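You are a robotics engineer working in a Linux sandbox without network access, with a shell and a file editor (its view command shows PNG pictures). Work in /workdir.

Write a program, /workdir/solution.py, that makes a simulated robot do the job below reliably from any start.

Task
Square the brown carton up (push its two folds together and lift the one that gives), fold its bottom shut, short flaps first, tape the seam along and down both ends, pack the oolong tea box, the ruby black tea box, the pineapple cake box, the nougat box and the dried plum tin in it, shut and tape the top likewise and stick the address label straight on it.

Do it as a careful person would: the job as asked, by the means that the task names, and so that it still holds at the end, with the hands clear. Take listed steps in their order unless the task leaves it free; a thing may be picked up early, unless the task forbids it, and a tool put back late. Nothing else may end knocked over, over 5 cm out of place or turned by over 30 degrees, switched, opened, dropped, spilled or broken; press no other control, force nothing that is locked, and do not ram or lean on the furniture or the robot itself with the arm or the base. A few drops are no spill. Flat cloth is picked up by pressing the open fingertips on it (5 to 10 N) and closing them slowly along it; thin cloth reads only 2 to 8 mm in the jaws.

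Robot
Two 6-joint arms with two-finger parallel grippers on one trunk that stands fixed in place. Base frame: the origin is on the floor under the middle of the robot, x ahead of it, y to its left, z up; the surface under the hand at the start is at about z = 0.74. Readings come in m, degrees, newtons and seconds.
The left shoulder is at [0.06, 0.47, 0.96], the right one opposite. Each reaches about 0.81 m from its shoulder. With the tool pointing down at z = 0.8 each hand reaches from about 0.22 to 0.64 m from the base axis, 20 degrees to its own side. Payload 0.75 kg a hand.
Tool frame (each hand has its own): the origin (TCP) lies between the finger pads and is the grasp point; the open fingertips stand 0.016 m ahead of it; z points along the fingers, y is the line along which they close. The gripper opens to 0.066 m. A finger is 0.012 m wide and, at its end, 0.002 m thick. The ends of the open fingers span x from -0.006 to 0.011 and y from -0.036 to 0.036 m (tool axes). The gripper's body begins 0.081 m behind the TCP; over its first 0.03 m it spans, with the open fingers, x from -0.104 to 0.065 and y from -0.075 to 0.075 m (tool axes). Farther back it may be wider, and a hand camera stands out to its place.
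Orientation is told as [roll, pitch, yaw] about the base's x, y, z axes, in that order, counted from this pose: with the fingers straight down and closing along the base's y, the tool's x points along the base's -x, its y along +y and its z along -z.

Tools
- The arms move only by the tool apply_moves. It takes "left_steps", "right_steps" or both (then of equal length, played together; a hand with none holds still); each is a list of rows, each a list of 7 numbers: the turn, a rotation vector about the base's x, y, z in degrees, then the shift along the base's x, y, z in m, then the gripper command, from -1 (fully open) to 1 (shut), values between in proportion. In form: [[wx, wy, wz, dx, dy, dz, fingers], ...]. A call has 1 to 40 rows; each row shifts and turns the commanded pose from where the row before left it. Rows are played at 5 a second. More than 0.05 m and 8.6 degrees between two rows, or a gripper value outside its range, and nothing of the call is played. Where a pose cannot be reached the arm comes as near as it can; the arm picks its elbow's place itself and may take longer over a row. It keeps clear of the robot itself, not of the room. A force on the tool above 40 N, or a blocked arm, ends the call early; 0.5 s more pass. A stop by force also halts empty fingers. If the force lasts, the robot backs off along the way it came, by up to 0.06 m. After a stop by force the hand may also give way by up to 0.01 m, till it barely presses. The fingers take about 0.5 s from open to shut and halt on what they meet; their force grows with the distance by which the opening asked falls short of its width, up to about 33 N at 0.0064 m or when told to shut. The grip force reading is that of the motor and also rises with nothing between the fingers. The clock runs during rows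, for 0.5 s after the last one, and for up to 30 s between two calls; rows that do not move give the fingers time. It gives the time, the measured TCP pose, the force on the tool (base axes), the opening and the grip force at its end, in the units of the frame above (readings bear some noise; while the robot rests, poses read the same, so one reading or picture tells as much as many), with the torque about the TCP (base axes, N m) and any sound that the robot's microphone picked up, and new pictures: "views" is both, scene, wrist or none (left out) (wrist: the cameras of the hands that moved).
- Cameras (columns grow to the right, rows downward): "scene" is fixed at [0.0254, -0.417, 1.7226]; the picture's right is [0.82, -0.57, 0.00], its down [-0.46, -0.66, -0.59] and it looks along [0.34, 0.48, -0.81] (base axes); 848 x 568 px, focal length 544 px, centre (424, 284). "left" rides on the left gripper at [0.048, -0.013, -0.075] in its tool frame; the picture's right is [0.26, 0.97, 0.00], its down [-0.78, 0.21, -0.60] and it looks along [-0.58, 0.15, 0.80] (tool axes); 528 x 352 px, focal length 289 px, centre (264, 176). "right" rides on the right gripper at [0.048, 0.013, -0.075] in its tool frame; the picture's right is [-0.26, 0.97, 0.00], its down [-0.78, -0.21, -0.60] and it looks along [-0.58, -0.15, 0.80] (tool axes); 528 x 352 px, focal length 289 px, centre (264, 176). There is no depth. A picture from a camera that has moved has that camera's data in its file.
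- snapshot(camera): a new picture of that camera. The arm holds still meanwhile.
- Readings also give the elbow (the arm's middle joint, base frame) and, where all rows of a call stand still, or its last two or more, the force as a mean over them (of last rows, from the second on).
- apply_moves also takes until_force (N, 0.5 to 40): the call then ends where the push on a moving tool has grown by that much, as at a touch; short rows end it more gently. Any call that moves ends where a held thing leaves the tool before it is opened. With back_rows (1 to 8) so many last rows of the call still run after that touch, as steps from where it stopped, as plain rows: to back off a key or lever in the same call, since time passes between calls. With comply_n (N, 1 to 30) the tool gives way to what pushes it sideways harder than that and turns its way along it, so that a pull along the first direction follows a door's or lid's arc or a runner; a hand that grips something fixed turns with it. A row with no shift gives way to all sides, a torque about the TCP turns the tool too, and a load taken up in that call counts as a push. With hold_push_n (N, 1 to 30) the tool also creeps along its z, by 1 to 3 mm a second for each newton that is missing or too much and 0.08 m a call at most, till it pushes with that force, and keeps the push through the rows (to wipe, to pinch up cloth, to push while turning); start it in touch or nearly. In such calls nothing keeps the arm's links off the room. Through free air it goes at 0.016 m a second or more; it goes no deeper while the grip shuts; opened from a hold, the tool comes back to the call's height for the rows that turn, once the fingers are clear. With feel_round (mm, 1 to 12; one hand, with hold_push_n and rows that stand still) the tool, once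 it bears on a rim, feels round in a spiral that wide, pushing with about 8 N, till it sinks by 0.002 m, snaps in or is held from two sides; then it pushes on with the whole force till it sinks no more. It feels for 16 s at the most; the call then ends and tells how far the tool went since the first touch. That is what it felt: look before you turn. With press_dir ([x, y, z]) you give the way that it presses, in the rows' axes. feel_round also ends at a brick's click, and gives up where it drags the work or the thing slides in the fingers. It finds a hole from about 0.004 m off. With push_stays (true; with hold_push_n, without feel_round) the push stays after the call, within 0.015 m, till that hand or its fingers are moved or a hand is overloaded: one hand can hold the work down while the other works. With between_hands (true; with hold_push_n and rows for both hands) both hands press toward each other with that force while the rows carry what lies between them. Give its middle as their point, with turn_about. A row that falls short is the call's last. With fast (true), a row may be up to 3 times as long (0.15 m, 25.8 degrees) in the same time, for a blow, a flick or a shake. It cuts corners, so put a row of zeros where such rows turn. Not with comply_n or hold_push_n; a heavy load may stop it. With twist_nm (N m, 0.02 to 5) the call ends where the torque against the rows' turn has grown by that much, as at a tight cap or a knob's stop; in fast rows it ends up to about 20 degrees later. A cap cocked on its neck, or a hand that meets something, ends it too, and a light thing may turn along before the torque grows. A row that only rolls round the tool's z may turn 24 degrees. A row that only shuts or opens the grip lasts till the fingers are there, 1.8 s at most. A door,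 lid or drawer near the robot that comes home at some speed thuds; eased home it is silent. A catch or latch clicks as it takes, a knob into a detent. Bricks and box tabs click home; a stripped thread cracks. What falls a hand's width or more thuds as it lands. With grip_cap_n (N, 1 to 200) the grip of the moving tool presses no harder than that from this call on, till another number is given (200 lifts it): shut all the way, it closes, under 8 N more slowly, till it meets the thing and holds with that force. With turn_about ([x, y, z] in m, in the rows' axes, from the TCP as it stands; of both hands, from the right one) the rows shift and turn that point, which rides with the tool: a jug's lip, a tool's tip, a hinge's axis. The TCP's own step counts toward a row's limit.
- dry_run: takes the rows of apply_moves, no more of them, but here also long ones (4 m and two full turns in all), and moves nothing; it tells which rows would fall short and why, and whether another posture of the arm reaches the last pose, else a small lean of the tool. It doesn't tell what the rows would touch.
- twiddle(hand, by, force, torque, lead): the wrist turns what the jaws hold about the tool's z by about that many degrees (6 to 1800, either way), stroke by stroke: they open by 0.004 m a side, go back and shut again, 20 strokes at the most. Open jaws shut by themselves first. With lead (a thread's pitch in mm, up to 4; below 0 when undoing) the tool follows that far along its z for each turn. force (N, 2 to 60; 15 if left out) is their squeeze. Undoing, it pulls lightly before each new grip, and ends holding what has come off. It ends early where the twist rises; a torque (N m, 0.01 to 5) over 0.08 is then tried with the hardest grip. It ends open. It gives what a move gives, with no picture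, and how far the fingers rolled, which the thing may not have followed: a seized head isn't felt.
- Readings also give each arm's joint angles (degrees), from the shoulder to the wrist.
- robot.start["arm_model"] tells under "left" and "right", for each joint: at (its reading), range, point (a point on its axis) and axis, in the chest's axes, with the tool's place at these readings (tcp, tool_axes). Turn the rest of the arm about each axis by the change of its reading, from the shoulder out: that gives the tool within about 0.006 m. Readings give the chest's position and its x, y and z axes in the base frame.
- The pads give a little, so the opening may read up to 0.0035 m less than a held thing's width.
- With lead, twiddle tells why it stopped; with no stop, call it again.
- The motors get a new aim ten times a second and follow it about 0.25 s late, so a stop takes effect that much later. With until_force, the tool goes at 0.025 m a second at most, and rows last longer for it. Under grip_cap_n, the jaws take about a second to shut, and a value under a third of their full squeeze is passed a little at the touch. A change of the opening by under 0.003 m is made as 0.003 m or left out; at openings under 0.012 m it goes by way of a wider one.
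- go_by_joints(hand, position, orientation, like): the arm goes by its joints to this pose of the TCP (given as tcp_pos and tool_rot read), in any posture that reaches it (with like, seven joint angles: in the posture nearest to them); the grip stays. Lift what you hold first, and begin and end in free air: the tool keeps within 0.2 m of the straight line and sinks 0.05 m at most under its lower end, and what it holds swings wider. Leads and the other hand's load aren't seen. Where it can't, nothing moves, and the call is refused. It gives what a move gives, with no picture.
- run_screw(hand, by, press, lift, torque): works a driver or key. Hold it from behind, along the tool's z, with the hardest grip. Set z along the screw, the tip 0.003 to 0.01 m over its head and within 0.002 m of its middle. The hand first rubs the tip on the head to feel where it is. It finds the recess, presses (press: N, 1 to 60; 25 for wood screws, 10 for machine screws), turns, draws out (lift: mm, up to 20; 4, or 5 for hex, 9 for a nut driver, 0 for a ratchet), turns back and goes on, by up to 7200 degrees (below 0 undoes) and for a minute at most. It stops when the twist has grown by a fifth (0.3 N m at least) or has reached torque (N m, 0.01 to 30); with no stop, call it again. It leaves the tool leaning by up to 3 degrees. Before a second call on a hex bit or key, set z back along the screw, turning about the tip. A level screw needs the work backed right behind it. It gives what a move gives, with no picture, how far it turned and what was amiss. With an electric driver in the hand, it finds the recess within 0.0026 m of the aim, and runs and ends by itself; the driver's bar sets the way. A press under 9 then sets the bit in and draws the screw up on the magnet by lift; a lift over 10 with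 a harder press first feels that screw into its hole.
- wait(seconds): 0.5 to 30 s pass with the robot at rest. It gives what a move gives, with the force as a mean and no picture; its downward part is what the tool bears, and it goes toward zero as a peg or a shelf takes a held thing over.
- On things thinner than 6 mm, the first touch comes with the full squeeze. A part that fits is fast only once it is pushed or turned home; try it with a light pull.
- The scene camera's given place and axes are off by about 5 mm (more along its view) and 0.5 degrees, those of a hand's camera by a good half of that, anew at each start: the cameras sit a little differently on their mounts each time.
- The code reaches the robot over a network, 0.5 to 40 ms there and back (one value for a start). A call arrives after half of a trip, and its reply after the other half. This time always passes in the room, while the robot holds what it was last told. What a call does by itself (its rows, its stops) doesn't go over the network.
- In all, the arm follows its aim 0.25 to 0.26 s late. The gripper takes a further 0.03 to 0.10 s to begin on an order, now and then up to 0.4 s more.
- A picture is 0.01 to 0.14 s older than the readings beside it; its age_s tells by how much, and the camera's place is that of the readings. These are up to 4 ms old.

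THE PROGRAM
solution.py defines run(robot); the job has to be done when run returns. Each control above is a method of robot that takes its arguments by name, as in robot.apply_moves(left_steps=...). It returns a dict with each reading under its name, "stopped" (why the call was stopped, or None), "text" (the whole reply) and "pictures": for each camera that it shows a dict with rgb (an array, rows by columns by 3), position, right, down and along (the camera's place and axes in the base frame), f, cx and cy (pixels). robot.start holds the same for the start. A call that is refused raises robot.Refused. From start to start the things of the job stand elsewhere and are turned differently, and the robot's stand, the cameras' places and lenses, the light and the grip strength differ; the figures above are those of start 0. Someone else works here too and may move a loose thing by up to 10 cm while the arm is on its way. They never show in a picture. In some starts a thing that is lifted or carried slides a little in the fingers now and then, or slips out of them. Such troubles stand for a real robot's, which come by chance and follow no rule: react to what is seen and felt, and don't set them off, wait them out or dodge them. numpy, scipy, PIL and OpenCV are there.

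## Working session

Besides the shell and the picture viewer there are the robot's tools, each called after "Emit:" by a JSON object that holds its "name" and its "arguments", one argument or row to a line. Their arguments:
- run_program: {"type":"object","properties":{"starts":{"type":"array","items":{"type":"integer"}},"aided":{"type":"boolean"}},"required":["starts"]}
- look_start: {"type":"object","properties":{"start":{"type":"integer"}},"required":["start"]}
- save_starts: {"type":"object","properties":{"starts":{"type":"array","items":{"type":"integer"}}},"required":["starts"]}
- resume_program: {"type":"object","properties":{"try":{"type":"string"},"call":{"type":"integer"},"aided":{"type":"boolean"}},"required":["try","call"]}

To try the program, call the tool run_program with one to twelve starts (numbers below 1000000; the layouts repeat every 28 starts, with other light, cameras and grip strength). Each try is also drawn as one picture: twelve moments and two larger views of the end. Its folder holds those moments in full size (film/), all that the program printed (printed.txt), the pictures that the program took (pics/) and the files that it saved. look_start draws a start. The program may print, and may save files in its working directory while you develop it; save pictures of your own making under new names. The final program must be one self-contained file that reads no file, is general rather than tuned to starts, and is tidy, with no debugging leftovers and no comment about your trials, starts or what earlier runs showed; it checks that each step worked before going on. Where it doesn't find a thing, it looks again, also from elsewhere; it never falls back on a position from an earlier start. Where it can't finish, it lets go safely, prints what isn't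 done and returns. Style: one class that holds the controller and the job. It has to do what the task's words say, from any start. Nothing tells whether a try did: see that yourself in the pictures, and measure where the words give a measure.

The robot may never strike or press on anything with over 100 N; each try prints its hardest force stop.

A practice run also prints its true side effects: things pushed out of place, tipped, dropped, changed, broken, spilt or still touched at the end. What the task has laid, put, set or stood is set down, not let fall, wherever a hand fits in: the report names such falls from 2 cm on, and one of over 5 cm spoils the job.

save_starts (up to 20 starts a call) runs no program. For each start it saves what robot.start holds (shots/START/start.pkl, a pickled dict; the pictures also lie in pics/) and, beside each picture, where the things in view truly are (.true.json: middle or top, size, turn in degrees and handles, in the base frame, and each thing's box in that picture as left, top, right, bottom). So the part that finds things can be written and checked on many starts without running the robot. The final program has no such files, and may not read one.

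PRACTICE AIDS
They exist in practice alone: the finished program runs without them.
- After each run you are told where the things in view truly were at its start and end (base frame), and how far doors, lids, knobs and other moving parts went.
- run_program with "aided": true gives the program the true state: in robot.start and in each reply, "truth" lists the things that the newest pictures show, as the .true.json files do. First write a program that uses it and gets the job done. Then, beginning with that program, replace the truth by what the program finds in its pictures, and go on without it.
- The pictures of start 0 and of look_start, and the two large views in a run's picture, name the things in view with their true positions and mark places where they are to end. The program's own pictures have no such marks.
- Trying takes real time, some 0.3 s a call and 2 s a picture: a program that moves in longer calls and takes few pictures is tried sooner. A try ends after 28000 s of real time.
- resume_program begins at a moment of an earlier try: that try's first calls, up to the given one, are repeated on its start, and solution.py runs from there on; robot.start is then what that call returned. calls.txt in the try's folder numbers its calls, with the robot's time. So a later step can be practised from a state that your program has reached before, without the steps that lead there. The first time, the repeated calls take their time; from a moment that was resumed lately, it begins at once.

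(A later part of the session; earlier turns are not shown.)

```bash
cd /workdir; wc -l src/*.py dev/built.py; cat src/c_ctl.py
```

```text
   258 src/a_head.py
    96 src/b_vision.py
   226 src/b_wfit.py
   308 src/c_ctl.py
   239 src/d_square.py
   327 src/e_fold.py
   273 src/f_pack.py
    49 src/g_work.py
  1776 dev/built.py
  3552 total
class Job:
    """The controller and the job. Poses are true ones; the joints' zero errors are taken out here."""

    def __init__(self, robot):
        self.robot = robot
        self.reading = robot.start
        self.zero = {hand: np.zeros(6) for hand in HANDS}
        self.trim = {hand: np.zeros(6) for hand in HANDS}
        self.heading = {hand: np.zeros(6) for hand in HANDS}
        self.opening = {hand: OPEN for hand in HANDS}
        self.sent = {hand: self.read_pose(hand) for hand in HANDS}
        self.plan = {hand: self.joints(hand) for hand in HANDS}
        self.mount, self.gains, self.heard, self.adrift = {}, {}, [], set(HANDS)
        self.load, self.origin, self.label_place, self.height_errors = dict.fromkeys(HANDS), {}, None, []
        self.legs = self.bent = self.tacked = self.gun_used = False

    # ------------------------------------------------------------------ motion

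    def call(self, name, **arguments):
        try:
            reply = getattr(self.robot, name)(**arguments)
        except self.robot.Refused as refusal:
            raise Trouble(str(refusal)) from refusal
        if "time_s" in reply:
            self.reading = reply
            self.heard += re.findall(r"\w+", "".join(re.findall(r"heard:(.*)", reply["text"])))
        return reply

    @staticmethod
    def joint_signs(hand):
        return MIRROR if hand == "left" else np.ones(6)

    def read_pose(self, hand):
        rotation = Rotation.from_euler("xyz", self.reading[hand + "_tool_rot"], degrees=True)
        return pose(self.reading[hand + "_tcp_pos"], rotation.as_matrix() @ DOWN[:3, :3])

    def joints(self, hand):
        rough = np.delete(self.reading[hand + "_joint angles"], 2) * self.joint_signs(hand)
        fine = follow(hand, rough, [self.read_pose(hand)])[0][0]
        return (fine if np.abs(fine - rough).max() < 1 else rough) + self.zero[hand]

    def where(self, hand):
        return forward(hand, self.joints(hand))

    def aim(self, hand):
        return forward(hand, self.plan[hand])

    def lag(self, hand):
        return self.where(hand)[:3, 3] - self.aim(hand)[:3, 3]

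    def width(self, hand):
        return self.reading[hand + "_gripper_width"]

    def command(self, hand, q, previous):
        """The pose to ask for so that the soft, rubbing joints come to rest at the angles q."""
        moving = np.abs(q - previous) > 0.01
        self.heading[hand] = np.where(moving, np.sign(q - previous), self.heading[hand])
        torque = gravity_torques(hand, q)
        lead = self.heading[hand] * (FRICTION + FRICTION_PER_NM * np.abs(torque)) - SAG_PER_NM * torque
        return forward(hand, q - self.zero[hand] + lead + self.trim[hand])

    def pressing(self, hand, T, force):
        """The pose to go to so that the fingers' end, held back at T, presses with this force."""
        q = follow(hand, self.plan[hand], subdivide(self.aim(hand), [T]))[0][-1]
        _, axes, points = links(hand, q)
        return forward(hand, q + YIELD_PER_NM * (np.cross(axes, apply(T, 0.016 * Z) - points) @ force))

    def move(self, left=None, right=None, speed=0.12, spin=30.0, dwell=0, **options):
        """Takes the hands through their poses in step."""
        goals = {hand: [g] if isinstance(g, np.ndarray) else list(g)
                 for hand, g in zip(HANDS, (left, right)) if g is not None}
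        paths = {hand: [self.aim(hand)] for hand in goals}
        for leg in range(max(map(len, goals.values()))):
            starts = {hand: path[-1] for hand, path in paths.items()}
            steps = {hand: difference(starts[hand], g[min(leg, len(g) - 1)]) for hand, g in goals.items()}
            seconds = max(max(np.linalg.norm(s[:3]) / spin, np.linalg.norm(s[3:]) / speed) for s in steps.values())
            n = int(5 * seconds) + 1
            for hand, path in paths.items():
                path += [advanced(starts[hand], steps[hand] * k / n) for k in range(1, n + 1)]
        angles = {}
        for hand, path in paths.items():
            angles[hand], room = follow(hand, self.plan[hand], path[1:])
            if room < -3:
                raise Trouble(f"the {hand} hand cannot reach")
            angles[hand] += angles[hand][-1:] * dwell
        self.play(angles, **options)

    def play(self, angles, **options):
        """Plays joint angles as rows, splitting what is too long for one row."""
        marks = {hand: [(self.sent[hand], self.plan[hand])] for hand in angles}
        for row in zip(*angles.values()):
            row = {hand: (marks[hand][-1][1], q) for hand, q in zip(angles, row)}
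            for part in np.linspace(0, 1, 2 + int(max(np.abs(b - a).max() for a, b in row.values()) / 12))[1:]:
                ends = {hand: a + part * (b - a) for hand, (a, b) in row.items()}
                starts = {hand: marks[hand][-1] for hand in row}
                steps = {hand: difference(starts[hand][0], self.command(hand, q, starts[hand][1]))
                         for hand, q in ends.items()}
                n = 1 + int(max(max(np.linalg.norm(s[:3]) / 8.4, np.linalg.norm(s[3:]) / 0.049) for s in steps.values()))
                for hand, q in ends.items():
                    marks[hand] += [(advanced(starts[hand][0], steps[hand] * k / n), q) for k in range(1, n + 1)]
        for first in range(0, len(next(iter(marks.values()))) - 1, 40):
            parts = {hand: m[first:first + 41] for hand, m in marks.items()}
            rows = {hand + "_steps": [[*difference(a[0], b[0]).tolist(), 1 - 2 * self.opening[hand] / OPEN]
                                      for a, b in zip(part, part[1:])] for hand, part in parts.items()}
            reply = self.call("apply_moves", **rows, **options)
            for hand, part in parts.items():
                self.sent[hand], self.plan[hand] = part[-1]
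                if f"({hand} hand): the held thing left" in (reply["stopped"] or ""):
                    self.load[hand] = None
            short = {hand for hand in parts if f"{hand} hand out of reach" in reply["text"]}
            self.adrift |= short
            astray = [hand for hand in parts if np.abs(self.joints(hand) - self.plan[hand]).max() > 40
                      or hand in short and np.linalg.norm(self.lag(hand)) > 0.03]
            if reply["stopped"] or astray:
                self.sent.update({hand: self.read_pose(hand) for hand in (HANDS if reply["stopped"] else parts)})
                self.plan.update({hand: self.joints(hand) for hand in parts})
                raise Trouble(reply["stopped"] or f"the {astray[0]} hand is out of reach")

    def settle(self, *hands, at=(0, 0, 0), within=0.002):
        """Trims the commands until this point of hands in free air rests where it is meant to."""
        for _ in range(3):
            off = [hand for hand in hands if np.linalg.norm(apply(self.where(hand), at) - apply(self.aim(hand), at)) > within]
            if not off:
                return
            for hand in off:
                error = np.clip(self.plan[hand] - self.joints(hand), -2, 2)
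                lagging = (error * self.heading[hand] >= 0) | (np.abs(error) < 0.1)
                self.trim[hand] = self.trim[hand] + np.where(lagging, error, 0.5 * error)
                self.heading[hand] = np.where(lagging, self.heading[hand], np.sign(error))
            self.play({hand: [self.plan[hand]] for hand in off})
            hands = [hand for hand in hands if hand not in self.adrift]

    def descend(self, hand, T, depth):
        """Lowers the open fingers to T, and makes sure on the way, at this much short of it, that nothing is in their way."""
        self.move(**{hand: T @ shift(z=-depth)}, speed=0.05)
        if self.lag(hand)[2] > 0.008:
            raise Trouble("the fingers came down on something")
        self.move(**{hand: T}, speed=0.05)

    def touch_down(self, poses):
        """Lowers the fingers until they meet the table, about at these poses. Returns how much higher they meet it."""
        falling = poses
        for height in (*np.arange(0.008, -0.006, -0.0015), *np.arange(-0.0075, -0.015, -0.002)):
            self.move(**{hand: shift(z=height) @ T for hand, T in falling.items()}, speed=0.04)
            falling = {hand: T for hand, T in falling.items() if self.reading[hand + "_force"][2] < 6}
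            if not falling:
                break
        return {hand: self.where(hand)[2, 3] - T[2, 3] for hand, T in poses.items()}

    def jaws(self, left=None, right=None, **options):
        openings = {hand: o for hand, o in zip(HANDS, (left, right)) if o is not None}
        self.opening.update(openings)
        self.play({hand: [self.plan[hand]] * (3 if all(openings.values()) else 8) for hand in openings}, **options)

    def swing(self, hand, q):
        """Goes by the joints to the angles q."""
        self.trim[hand] = np.zeros(6)
        goal = self.command(hand, q, self.plan[hand])
        euler = Rotation.from_matrix(goal[:3, :3] @ DOWN[:3, :3].T).as_euler("xyz", degrees=True)
        self.call("go_by_joints", hand=hand, position=goal[:3, 3].tolist(), orientation=euler.tolist(),
                  like=np.insert(q * self.joint_signs(hand), 2, 0).tolist())
        self.sent[hand], self.plan[hand] = goal, q
        self.adrift.discard(hand)

    def refresh(self, hand):
        """Drops the trim of a hand in free air, and makes its command known again if a row was cut short."""
        self.trim[hand] = np.zeros(6)
        if hand in self.adrift:
            with contextlib.suppress(Trouble):
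                self.swing(hand, self.plan[hand])

    def glide(self, left=None, right=None, **options):
        """Takes the arms evenly to these joint angles (the right arm's are given as the left one's mirror image)."""
        goals = {hand: mirrored(hand, q) for hand, q in zip(HANDS, (left, right)) if q is not None}
        n = 2 + int(max(np.abs(q - self.plan[hand]).max() for hand, q in goals.items()) / 8)
        self.play({hand: [*np.linspace(self.plan[hand], q, n)[1:], q, q] for hand, q in goals.items()}, **options)

    def travel(self, left=None, right=None):
        """Takes the hands through free air to their paths' first poses, in postures that suit the rest."""
        straight = {}
        for hand, path in zip(HANDS, (left, right)):
            if path is not None:
                self.refresh(hand)
                q, most = best_posture(hand, path)
                if room_along(hand, self.plan[hand], path) > min(6, most - 1):
                    straight[hand] = path[0]
                    continue
                try:
                    self.swing(hand, q)
                except Trouble:
                    self.swing(hand, mirrored(hand, REST))
                    self.swing(hand, np.r_[mirrored(hand, REST)[:3], q[3:]])
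                    self.glide(**{hand: mirrored(hand, q)})
        if straight:
            self.move(**straight, speed=0.2, spin=38)

    def park(self, *hands):
        self.travel(**{hand: [forward(hand, mirrored(hand, REST))] for hand in hands})

    def withdraw(self, hands=HANDS):
        """Lets go of the carton, lifts the hands with what they carry, and takes up their commands anew.
        A stop slackens both arms, so a hand that stays is told again where to press."""
        for hand in HANDS:
            with contextlib.suppress(Trouble):
                if hand not in hands:
                    self.play({hand: [self.plan[hand]]})
                elif not self.load[hand] and self.opening[hand] == 0 and self.width(hand) > 0.0008:
                    self.jaws(**{hand: min(self.width(hand) + 0.012, OPEN)})
        for hand in hands:
            T, q = self.aim(hand), self.plan[hand]
            back = T if self.load[hand] or T[2, 2] < -0.8 else T @ shift(z=-0.05)
            rise = max(0.02, (1.12 if self.load[hand] == "tape gun" else 1.02) - back[2, 3])
            ways = [[start, pose(part * rise * Z - inward * bearing(q[0], 0)) @ start]
                    for part in (1, 0.7, 0.4) for inward in (0, 0.04, 0.08) for start in (back, T)]
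            with contextlib.suppress(Trouble):
                self.move(**{hand: easiest(hand, ways, list, q)}, speed=0.08)
            with contextlib.suppress(Trouble):
                self.swing(hand, self.plan[hand] - (0, 3 + 130 * max(0, 1 - self.aim(hand)[2, 3]), 0, 0, 0, 0))

    # ------------------------------------------------------------------ seeing

    def view(self, camera):
        picture = self.call("snapshot", camera=camera)["pictures"][camera]
        if camera not in self.mount:
            carrier = self.read_pose(camera) if camera in HANDS else pose()
            self.mount[camera] = inverse(carrier) @ camera_pose(picture)
        view = dict(camera=camera, rgb=balanced(picture["rgb"], self.gains.get(camera, np.ones(3))), f=picture["f"],
                    pose=self.mount[camera], centre=vec(picture["cx"], picture["cy"]) - 0.5)
        if camera in HANDS:
            view.update(joints=self.joints(camera), pose=self.where(camera) @ self.mount[camera])
        return view

    def survey(self):
        self.glide(REST, REST)
        views = []
        for k in range(len(SURVEY)):
            self.glide(SURVEY[k], SURVEY[k ^ 1])
            views += [self.view(hand) for hand in HANDS]
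        self.glide(REST, REST)
        return views + [self.view("scene")]

    def calibrate(self, views):
        """Finds the joints' zero errors and the cameras' true places from pictures of the room."""
        def unpack(errors):
            parts = errors.reshape(5, 6)
            return (dict(zip(HANDS, parts[3:])),
                    {name: advanced(self.mount[name], e) for name, e in zip((*HANDS, "scene"), parts)})

        def cameras(errors):
            zero, mount = unpack(errors)
            return [forward(v["camera"], v["joints"] + zero[v["camera"]]) @ mount[v["camera"]]
                    if "joints" in v else mount["scene"] for v in views]

        errors = bundle(views, cameras, SPREAD)
        gains = {camera: balance([view for view in views if view["camera"] == camera]) for camera in self.mount}
        for view, T in zip(views, cameras(errors)):
            view.update(pose=T, rgb=balanced(view["rgb"], gains[view["camera"]]))
        self.gains = {camera: self.gains.get(camera, 1) * gain for camera, gain in gains.items()}
        zero, self.mount = unpack(errors)
        for hand in HANDS:
            self.zero[hand], self.plan[hand] = self.zero[hand] + zero[hand], self.plan[hand] + zero[hand]

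    def watching(self, hand, target, distance, pitch, swerve=0):
        """A pose from which the hand's camera sees the target clear of the fingers."""
        azimuth = np.degrees(np.arctan2(target[1] - 0.47 * SIDE[hand], target[0] - 0.06)) + swerve
        along, right = bearing(azimuth, pitch - 10), bearing(azimuth + 90, 0)
        camera = pose(target - distance * bearing(azimuth, pitch), np.column_stack([right, np.cross(along, right), along]))
        return camera @ inverse(self.mount[hand])

    def looks(self, target, hands=HANDS, distance=0.45):
        """Yields more and more views of the target, from ever new places. The right hand keeps out of the scene's view."""
        views = []
        for pitch, swerve, more in ((54, 0, 0), (64, 25, -0.03), (48, -25, 0.03)):
            poses = {}
            for hand, back in itertools.product(hands, (2, 1, 0)):
                aside = swerve if hand == "left" else 25 - swerve
                path = [self.watching(hand, target, distance + more + 0.03 * back, pitch - 7 * back, aside)]
                if best_posture(hand, path)[1] > 3:
                    poses[hand] = path
            if poses:
                self.opening.update({hand: OPEN for hand in poses if not self.load[hand]})
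                self.travel(**poses)
                self.jaws(**{hand: self.opening[hand] for hand in poses})
            views = views + [self.view(camera) for camera in (*poses, "scene")]
            yield views

    def locate(self, name, looks, colours, shape, guess, spread, within=0.003, least=0.5):
        """Fits the shape to views, taking further ones until it fits well and its first values are certain."""
        for more, views in enumerate(looks):
            for widen in (1, 2.5, 5)[:2 + more]:
                near, far = (fit(views, colours, shape, guess, widen * np.array(spread), search) for search in (False, True))
                values, share, doubt = far if far[1] > near[1] + 0.05 or near[1] <= least else near
                if share > least and doubt[:2].max() < within:
                    return values
        raise Trouble(f"the {name} is not to be seen")

    def approach(self, place, hovering, see):
        """Hovers by a thing and looks again, until it lies where it was last seen. Returns its pose."""
        for _ in range(4):
            poses = hovering(place)
            self.move(**poses)
            self.settle(*poses)
            before, place = place, see([[self.view(camera) for camera in (*poses, "scene")]], place)
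            if np.linalg.norm(difference(before, place)[3:]) < 0.008:
                return place
            self.move(**{hand: shift(z=0.03) @ T for hand, T in poses.items()})
        raise Trouble("the thing does not stay where it is seen")
```

```bash
cd /workdir; cat src/e_fold.py
```

```text
    # ------------------------------------------------------------------ the job: folding the flaps

    def holding(self, x=0.0, height=0.0, azimuth=-90):
        """The left hand's pose with a fingertip on each long flap."""
        return self.box @ tip((x, 0.06, self.top() + height), bearing(azimuth, 28), -Z)

    def wedging(self, x=0.0, y=0.0, z=0.0):
        """The left hand's pose, or so far from it, with a fingertip on the right short flap and a finger's back on the left one."""
        return self.box @ shift(0.04 + x, y - 0.017, self.top() - 0.032 + z) @ turn(Y, -12) @ tip((0, 0, 0), bearing(-90, 65), -X)

    def fold_short_flaps(self):
        """Folds both short flaps in at once. The left hand stays on them."""
        def short(hand, inward, height, lean):
            point = (0, SIDE[hand] * (HALF_LENGTH - inward), self.top() + height)
            return self.box @ tip(point, bearing(-90 * SIDE[hand], 90 - lean), -X)

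        sweep = [(-0.085, 0.114, 45), (-0.085, 0.014, 45), (-0.045, 0.026, 45), (-0.01, 0.046, 30), (0.03, 0.046, 22),
                 (0.04, 0.019, 22), (0.04, -0.018, 22), (0.036, -0.046, 22)]
        paths = {hand: [short(hand, *stop) for stop in sweep] for hand in HANDS}
        self.opening.update(left=0, right=0)
        self.travel(**paths)
        self.move(**{hand: paths[hand][1] for hand in HANDS})
        self.settle(*HANDS)
        self.move(**{hand: paths[hand][2:] for hand in HANDS}, speed=0.06, dwell=5)
        self.move([short("left", 0.04, -0.006, 22), short("left", 0.04, 0.054, 15)],
                  [short("right", 0.04, -0.018, 30), short("right", 0.04, -0.018, 48)])
        self.opening["left"] = OPEN
        self.move(left=self.wedging(y=0.015, z=0.075))
        self.move(left=[self.wedging(y=0.015, z=0.03), self.wedging()], speed=0.05)
        self.move(right=[short("right", 0, 0.024, 50), short("right", -0.04, 0.064, 50)])

    def bending(self, hand, angle, out=0.0, down=0.0):
        """The pose that pinches a long flap from its end: the back one for the left hand, the front one for the right."""
        side = SIDE[hand]
        hinge = self.box @ shift(x=side * (HALF_WIDTH + CARD / 2), z=self.top() - 0.0025 - down) @ turn(Y, -side * angle)
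        return hinge @ tool((0, side * (0.096 + out), 0.056), bearing(-90 * side, 17), side * Z)

    def bend_flap(self, hand, start, end):
        """Takes a long flap between the open fingers, raises it if it is spread, pinches it and bends it in."""
        upright = self.bending(hand, max(start, 0))
        path = [pose(self.bending(hand, start, out)[:3, 3], upright[:3, :3]) for out in (0.06, 0)] + [upright]
        path += [self.bending(hand, angle, down=0.003) for angle in np.linspace(max(start, 0), end, 9)]
        self.opening[hand] = 0.045 if start > -15 else OPEN
        self.travel(**{hand: path + [self.bending(hand, 76)]})
        self.move(**{hand: path[1:3]}, speed=0.07)
        self.jaws(**{hand: 0}, grip_cap_n=200)
        if not 0.0008 < self.width(hand) < 0.012:
            raise Trouble("the fingers missed a long flap")
        self.move(**{hand: path[3:]}, speed=0.05, dwell=3)

    def fold_long_flaps(self):
        """Bends the long flaps in with a pinch, as the light carton would slide off a push. The left hand stays on them."""
        def pushing(angle, y=0.0):
            x, z = HALF_WIDTH + CARD - OPEN / 2 - 0.058 * sin(angle), 0.004 + 0.058 * cos(angle)
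            return self.box @ shift(y=y) @ inverse(self.box) @ self.holding(x, z, -98)

        bent = 76 if self.legs else 63
        self.bend_flap("right", self.flaps[0], 36)
        self.move(left=[self.wedging(0.015, 0.005, 0.03), self.wedging(0.01, 0.04, 0.12), self.wedging(0.01, 0.16, 0.12)])
        self.move(right=[self.bending("right", angle, down=0.003) for angle in (52, bent)], speed=0.05)
        self.bend_flap("left", self.flaps[2], 78)
        self.move(left=[self.bending("left", angle) for angle in (58, 38)], speed=0.06)
        self.jaws(left=0.04)
        self.move(left=self.bending("left", 30, 0.06))
        self.opening["left"] = OPEN
        self.move(left=[pushing(-5, 0.09), pushing(-5)])
        self.move(left=[*map(pushing, (15, 32, 48)), self.holding(0, 0.032), self.holding(0, 0.005 + 0.045 * cos(bent))], speed=0.05)
        self.jaws(right=0.008)
        self.move(right=self.bending("right", bent + 2, 0.07), speed=0.06)
        self.move(self.holding(0, -0.008), shift(0, -0.03, 0.08) @ self.bending("right", 45, 0.07), speed=0.08)

    def fold(self):
        """Folds the flaps shut, or presses them down again where they have only sprung back. The left hand stays on them."""
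        if self.bent:
            self.see_carton(loose=40)
        self.free_right_hand()
        if self.bent and self.flaps.min() > 38:
            self.opening["left"] = OPEN
            self.travel(left=[self.holding(0, 0.09), self.holding(0, -0.008)])
            self.move(left=self.holding(0, -0.008), speed=0.05)
        else:
            self.bent = True
            self.fold_short_flaps()
            self.fold_long_flaps()
        self.flaps, self.covered = np.full(4, 90.0), np.zeros(3, bool)
        views = next(self.looks(vec(*self.box[:2, 3], self.top() - 0.03), ["right"]))
        self.see_carton([views])
        if self.gaping(views[0]):
            raise Trouble("the flaps did not fold shut")

    def gaping(self, view):
        """Whether the view shows a gap in the middle of the carton's shut face."""
        patch = block(np.linspace(-0.045, 0.045, 45), np.linspace(-0.035, 0.02, 12), (self.top(),))
        light = np.log(sample(np.float32(view["rgb"]), project(view, apply(self.box, patch))[0][None])[0] + 10)
        return (np.abs(light - np.median(light, 0)).max(1) > 0.4).mean() > 0.11

    # ------------------------------------------------------------------ the job: taping

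    def in_hand(self, swivel=None, play=None):
        """The gun's pose in the right hand. It swivels between the pads, and tilts by the jaws' play."""
        swivel, play = self.swivel if swivel is None else swivel, self.droop if play is None else play
        return turn(Y, -swivel - 90) @ turn(Z, play) @ pose(-GRIP - self.slid)

    def see_gun_in_hand(self):
        """Shows the gun to the cameras, beside the carton, and finds how it sits in the fingers."""
        def shape(p):
            return gun(self.where("right") @ turn(Y, -p[0] - 90) @ turn(Z, p[1]) @ pose(-GRIP - p[2:]))

        def looks():
            for y, slope in ((-0.21, 45), (-0.19, 35), (-0.23, 55)):
                self.move(right=self.rolling(y, 0.06, slope), dwell=2)
                yield [self.view(camera) for camera in (*HANDS, "scene")]

        if self.width("right") < 0.012:
            self.load["right"] = None
            raise Trouble("the tape gun has slipped out")
        found = self.locate("tape gun in the hand", looks(), ["maroon", "amber"], shape,
                            (self.swivel, self.droop, -0.021, 0.002, 0), (6, 1, 0.004, 0.003, 0.006), within=2, least=0.28)
        self.swivel, self.droop, self.slid = found[0], found[1], found[2:]

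    def leaning(self, rest, bank, swivel, height=0.0):
        """The right hand's pose while the gun is raised from its resting pose about its nose; bank 90 is flat."""
        return shift(z=height) @ rest @ turn_about(NOSE, Y, 90 - bank) @ inverse(self.in_hand(swivel))

    def take_gun(self):
        """Grips the lying gun's handle and lets the gun swivel under its weight until it hangs ahead of the fingers."""
        self.free_right_hand()
        self.slid, self.droop, rest = 0.011 * Z, 0.0, self.gun_home
        rest = self.see_gun(self.looks(apply(rest, (-0.16, 0.04, 0)), ["right"], 0.33), rest)
        self.opening["right"] = 0.046
        self.travel(right=[self.leaning(rest, 90, 90, 0.1), self.leaning(rest, 32, -3)])
        rest = self.approach(rest, lambda T: dict(right=self.leaning(T, 90, 90, 0.06)), self.see_gun)
        self.descend("right", self.leaning(rest, 90, 90), 0.012)
        self.jaws(right=0, grip_cap_n=200)
        if not 0.012 < self.width("right") < 0.028:
            raise Trouble("the fingers missed the tape gun")
        if not self.gun_used:
            self.gun_home, self.gun_used = rest, True
        self.load["right"], self.swivel = "tape gun", -3
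        self.move(right=[self.leaning(rest, bank, 1.6 * bank - 54) for bank in (75, 60, 45, 32)], speed=0.08)
        self.move(right=self.leaning(rest, 32, -3, 0.12))
        hanging, tilt = self.aim("right"), 24
        self.swivel, self.droop, self.slid = -28, -0.8, -0.021 * X
        for _ in range(3):
            self.move(right=hanging @ turn(Y, -tilt), spin=20)
            self.see_gun_in_hand()
            if self.swivel < -27.5:
                break
            tilt, self.swivel = tilt + self.swivel + 31, -31

    def put_gun_back(self):
        """Sets the gun's nose on the table, rather too far out than too near, and draws the gun down flat."""
        if self.tacked and self.box[1, 3] < self.folding_place()[1, 3] - 0.04:
            self.push_box_back()
        self.slid[2], self.swivel = 0.011, self.swivel - 3
        self.move(right=self.leaning(self.gun_home, 15, self.swivel, 0.08))
        self.move(right=[self.leaning(self.gun_home, 15 + 75 * k, self.swivel + (80 - self.swivel) * k, 0.002)
                         for k in np.linspace(0, 1, 6)], speed=0.07)
        self.jaws(right=0.04)
        self.load["right"] = None
        self.move(right=shift(z=0.1) @ self.aim("right"), speed=0.08)

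    def free_right_hand(self):
        """Puts the gun back if a trouble has left it in the hand, where it may have shifted."""
        if self.load["right"]:
            with contextlib.suppress(Trouble):
                self.see_gun_in_hand()
        if self.load["right"]:
            self.put_gun_back()

    def rolling(self, y, height, slope, play=None, box=None):
        """The right hand's pose with the roller's axis there over the seam, and the gun's nose sloping down to the left."""
        axes = np.column_stack([bearing(90, slope), bearing(90, slope - 90), X])
        return ((self.box if box is None else box) @ pose((0, y, self.top() + height), axes)
                @ inverse(self.in_hand(play=play)))

    def roll(self, *stops, speed=0.04):
        """Takes the roller through these stops, and steers it back over the seam at each. The arm flexes with the slope."""
        for stop in stops:
            self.move(right=self.rolling(*stop, box=self.box @ shift(x=self.steer)), speed=speed, spin=12)
            off = (inverse(self.box) @ self.where("right") @ self.in_hand())[0, 3] - self.aside - FLEX * (stop[2] - 45)
            self.steer = np.clip(self.steer - 0.7 * off, self.aside - 0.02, self.aside + 0.02)

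    def hover(self, *stops):
        """Takes the roller through free air, and lines it up at the last stop."""
        self.steer, self.heard = self.aside + FLEX * (stops[-1][2] - 45), []
        self.move(right=[self.rolling(*stop, box=self.box @ shift(x=self.steer)) for stop in stops])
        if np.linalg.norm(self.lag("right")) > 0.024:
            raise Trouble("the tape gun ran into something")
        self.settle("right", at=self.in_hand()[:3, 3], within=0.003)

    def behind(self, gap, height=-0.05, box=None):
        """The left hand's pose with both open fingertips at the carton's left end."""
        return (self.box if box is None else box) @ tip((0, END + gap, self.top() + height), bearing(-90, 35), -Z)

    def steadying(self, height):
        """The left hand's pose with its shut fingers on the front flap, beside the gun's way."""
        return self.box @ tip((-0.056, 0.06, self.top() + height), bearing(-22, 35), -Z) @ turn(Z, 25)

    def slid_to(self, y):
        return placed(self.box[0, 3], y, 0)

    def tape_right_end(self, place, aside):
        """Slides the carton to place between the left hand and the roller, rolls down its right end and cuts."""
        self.opening["left"], self.aside = OPEN, aside - 0.006
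        self.travel(left=[self.behind(0.04, 0.04), self.behind(0.025), self.behind(0, box=place)])
        self.move(left=self.behind(0.025))
        self.move(left=self.behind(0), speed=0.04)
        self.roll((-END - 0.02, -0.026, 27, -4), (-SIDING, -0.024, 27, -PLAY), speed=0.02)
        self.box, self.droop = place, -PLAY
        self.move(self.behind(0), self.rolling(-SIDING, -0.024, 27, -PLAY, place @ shift(x=self.steer)), speed=0.05)
        self.roll(*[(-SIDING, height, 27, -PLAY) for height in (-0.002, -0.025, -0.05)], speed=0.02)
        slope = easiest("right", (58, 52, 46), lambda s: [self.rolling(-SIDING, -0.05, s, -PLAY)], self.plan["right"])
        self.roll((-SIDING - 0.002, -0.05, slope, -PLAY), (-END - 0.03, -0.04, 42, -PLAY))
        self.move([self.behind(0.025), self.behind(0.04, 0.06)],
                  [self.rolling(-END - 0.04, -0.02, 40), self.rolling(-0.21, 0.06, 45)], speed=0.08)

    def tack(self):
        """Tapes from the middle to the right end while the left hand holds the flaps shut. The tape rips as it goes down."""
        for self.aside in (-0.003, -0.012, 0.006, -0.02, 0.014):
            self.hover((0, 0.04, 48))
            self.roll((0.005, DECK, 48, PLAY), (-0.025, DECK, 44, PLAY), (-0.07, DECK + 0.003, 32, PLAY))
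            if self.heard.count("rip") > 1:
                self.tacked = True
                self.roll((-END - 0.014, DECK + 0.005, 27, PLAY), (-END - 0.034, -0.024, 27, -3), speed=0.02)
                self.move(left=self.holding(0, 0.04))
                self.tape_right_end(self.box, self.aside)
                return
            self.move(right=[self.rolling(-0.09, 0.035, 36), self.rolling(-0.21, 0.06, 45)], speed=0.06)
            self.see_gun_in_hand()
        raise Trouble("the tape does not take on the seam")

    def push_box(self):
        """Pushes the shut carton to the right, until the gun reaches its left end."""
        place = easiest("right", [self.slid_to(y) for y in np.arange(-0.04, -0.17, -0.005)], lambda box: [
            self.rolling(END, -0.042, 78, PLAY, box), self.rolling(END + 0.04, 0.05, 45, box=box)])
        if place[1, 3] < self.box[1, 3] - 0.01:
            self.opening["left"] = OPEN
            self.travel(left=[self.behind(0.04, 0.06), self.behind(0.004, box=place)])
            self.move(self.behind(0.025), self.rolling(-0.21, 0.06, 45, box=place))
            self.move(left=[self.behind(0.006), self.behind(0.004, box=place)], speed=0.05)
            self.box = place
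            self.move(left=[self.behind(0.025), self.behind(0.04, 0.06)])
            self.see_carton(self.looks(vec(*place[:2, 3], self.top() - 0.03), ["left"]), 6)

    def push_box_back(self):
        """Pushes the carton back to the left with the roller, off the gun's place, and tapes its right end once more."""
        self.aside = -0.003
        self.hover((-0.21, 0.06, 45), (-END - 0.04, 0.02, 32), (-END - 0.036, -0.024, 27))
        self.tape_right_end(self.slid_to(self.folding_place()[1, 3]), self.aside)

    def start_on_left_end(self, aside):
        """Presses the roller on the left end, above its middle, until the tape is heard to take.
        Returns how far aside, and how far from the carton's middle, it was then aimed."""
        way, height = [(0, 0.06, 45), (END + 0.04, 0.05, 45), (END + 0.04, 0, 50)], np.median(self.height_errors) - 0.042
        for more, up in ((0, 0), (-0.009, 0.004), (0.009, 0.004)):
            self.aside = aside + more - 0.002
            self.hover(*way, (END + 0.038, height + up, 70))
            self.aside, way = self.aside - 0.003 * (not self.legs), []
            for siding in SIDING - vec(0.001, 0.006, 0.011):
                self.roll((siding, height + up, 78, PLAY), speed=0.02)
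                if "rip" in self.heard:
                    return aside + more, siding
            if self.lag("right")[1] < 0.005:
                break
        raise Trouble("the tape does not take on the carton's end")

    def strip(self, aside, until):
        """Tapes up the left end, unless that is covered, and along the seam until this place."""
        self.see_gun_in_hand()
        self.push_box()
        self.opening["left"], self.aside = 0, aside - 0.002
        self.travel(left=[self.steadying(0.05), self.steadying(0)])
        self.move(left=self.steadying(-0.012), speed=0.03)
        if self.covered[0]:
            self.hover((0, 0.06, 45), (END - 0.006, 0.04, 46))
            self.roll((END - 0.004, DECK, 46, PLAY), (0.08, DECK, 46, PLAY))
        else:
            aside, siding = self.start_on_left_end(aside)
            self.aside = aside - 0.005
            self.roll((siding, -0.005, 70, PLAY), (siding + 0.004, 0.007, 60, PLAY),
                      (END - 0.008, DECK + 0.007, 50, PLAY), (0.08, DECK, 47, PLAY), speed=0.02)
        self.aside, self.droop = aside, -2
        self.roll(*[(y, DECK, 43 + 50 * y, PLAY) for y in np.linspace(0.08, until, 4)[1:]])
        self.move(right=[self.rolling(until - 0.005, 0.04, 42), self.rolling(-0.21, 0.06, 45)], speed=0.08)
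        self.move(left=self.steadying(0.05))

    def taped(self, views):
        """Where along the left end, the seam and the right end the views show tape."""
        down, along = np.arange(0.006, 0.037, 0.005), np.linspace(-0.104, 0.104, 27)
        found = []
        for normal, line in ((Y, END * Y - down[:, None] * Z), (Z, along[:, None] * Y), (-Y, -END * Y - down[:, None] * Z)):
            points = apply(self.box @ shift(z=self.top()), line[:, None] + vec(-0.012, 0.012, -0.045, 0.045)[:, None] * X)
            found.append(np.zeros(len(line), bool))
            for view in views:
                if unit(view["pose"][:3, 3] - points[0, 0]) @ self.box[:3, :3] @ normal > 0.15:
                    rgb = sample(cv2.GaussianBlur(np.float32(view["rgb"]), (0, 0), 1), project(view, points)[0]) + 1
                    warmth = np.log(rgb[..., 0] / rgb[..., 2])
                    found[-1] |= (warmth[:, :2].min(1) - warmth[:, 2:].max(1) > 0.055) & (warmth[:, 2:].max(1) > 0.25)
        return found

    def inspect_tape(self, hands):
        """Whether these hands' cameras see tape on the left end, the seam and the right end."""
        views = next(self.looks(apply(self.box, self.top() * Z), hands, 0.38))
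        self.see_carton([views], 6)
        self.travel(**{hand: [self.watching(hand, apply(self.box, (0, SIDE[hand] * END, self.top() - 0.02)), 0.27, 38)]
                       for hand in hands})
        return np.array([found.mean() for found in self.taped(views + [self.view(hand) for hand in hands])]) > (0.8, 0.92, 0.8)

    def close(self):
        """Folds the flaps shut and tapes them. Takes up where an earlier go left off."""
        if self.tacked:
            self.see_carton(self.looks(apply(self.box, (self.top() - 0.03) * Z), ["left"]), 6)
        else:
            self.fold()
        self.attempt(self.take_gun, ["right"])
        if not self.tacked:
            self.tack()
        for again, aside in enumerate(vec(0, 0, -0.007, 0.007) - (0.003 if self.legs else 0.009)):
            if not self.covered[:2].all():
                self.strip(aside, 0.06 if self.covered[1] else -END + 0.006 if again else -0.03)
                self.covered |= self.inspect_tape(["left"])
        self.push_box_back()
        self.put_gun_back()
        self.covered = self.inspect_tape(HANDS)
        if not self.covered.all():
            raise Doubt("the tape is not seen to cover the seam and both ends")
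```

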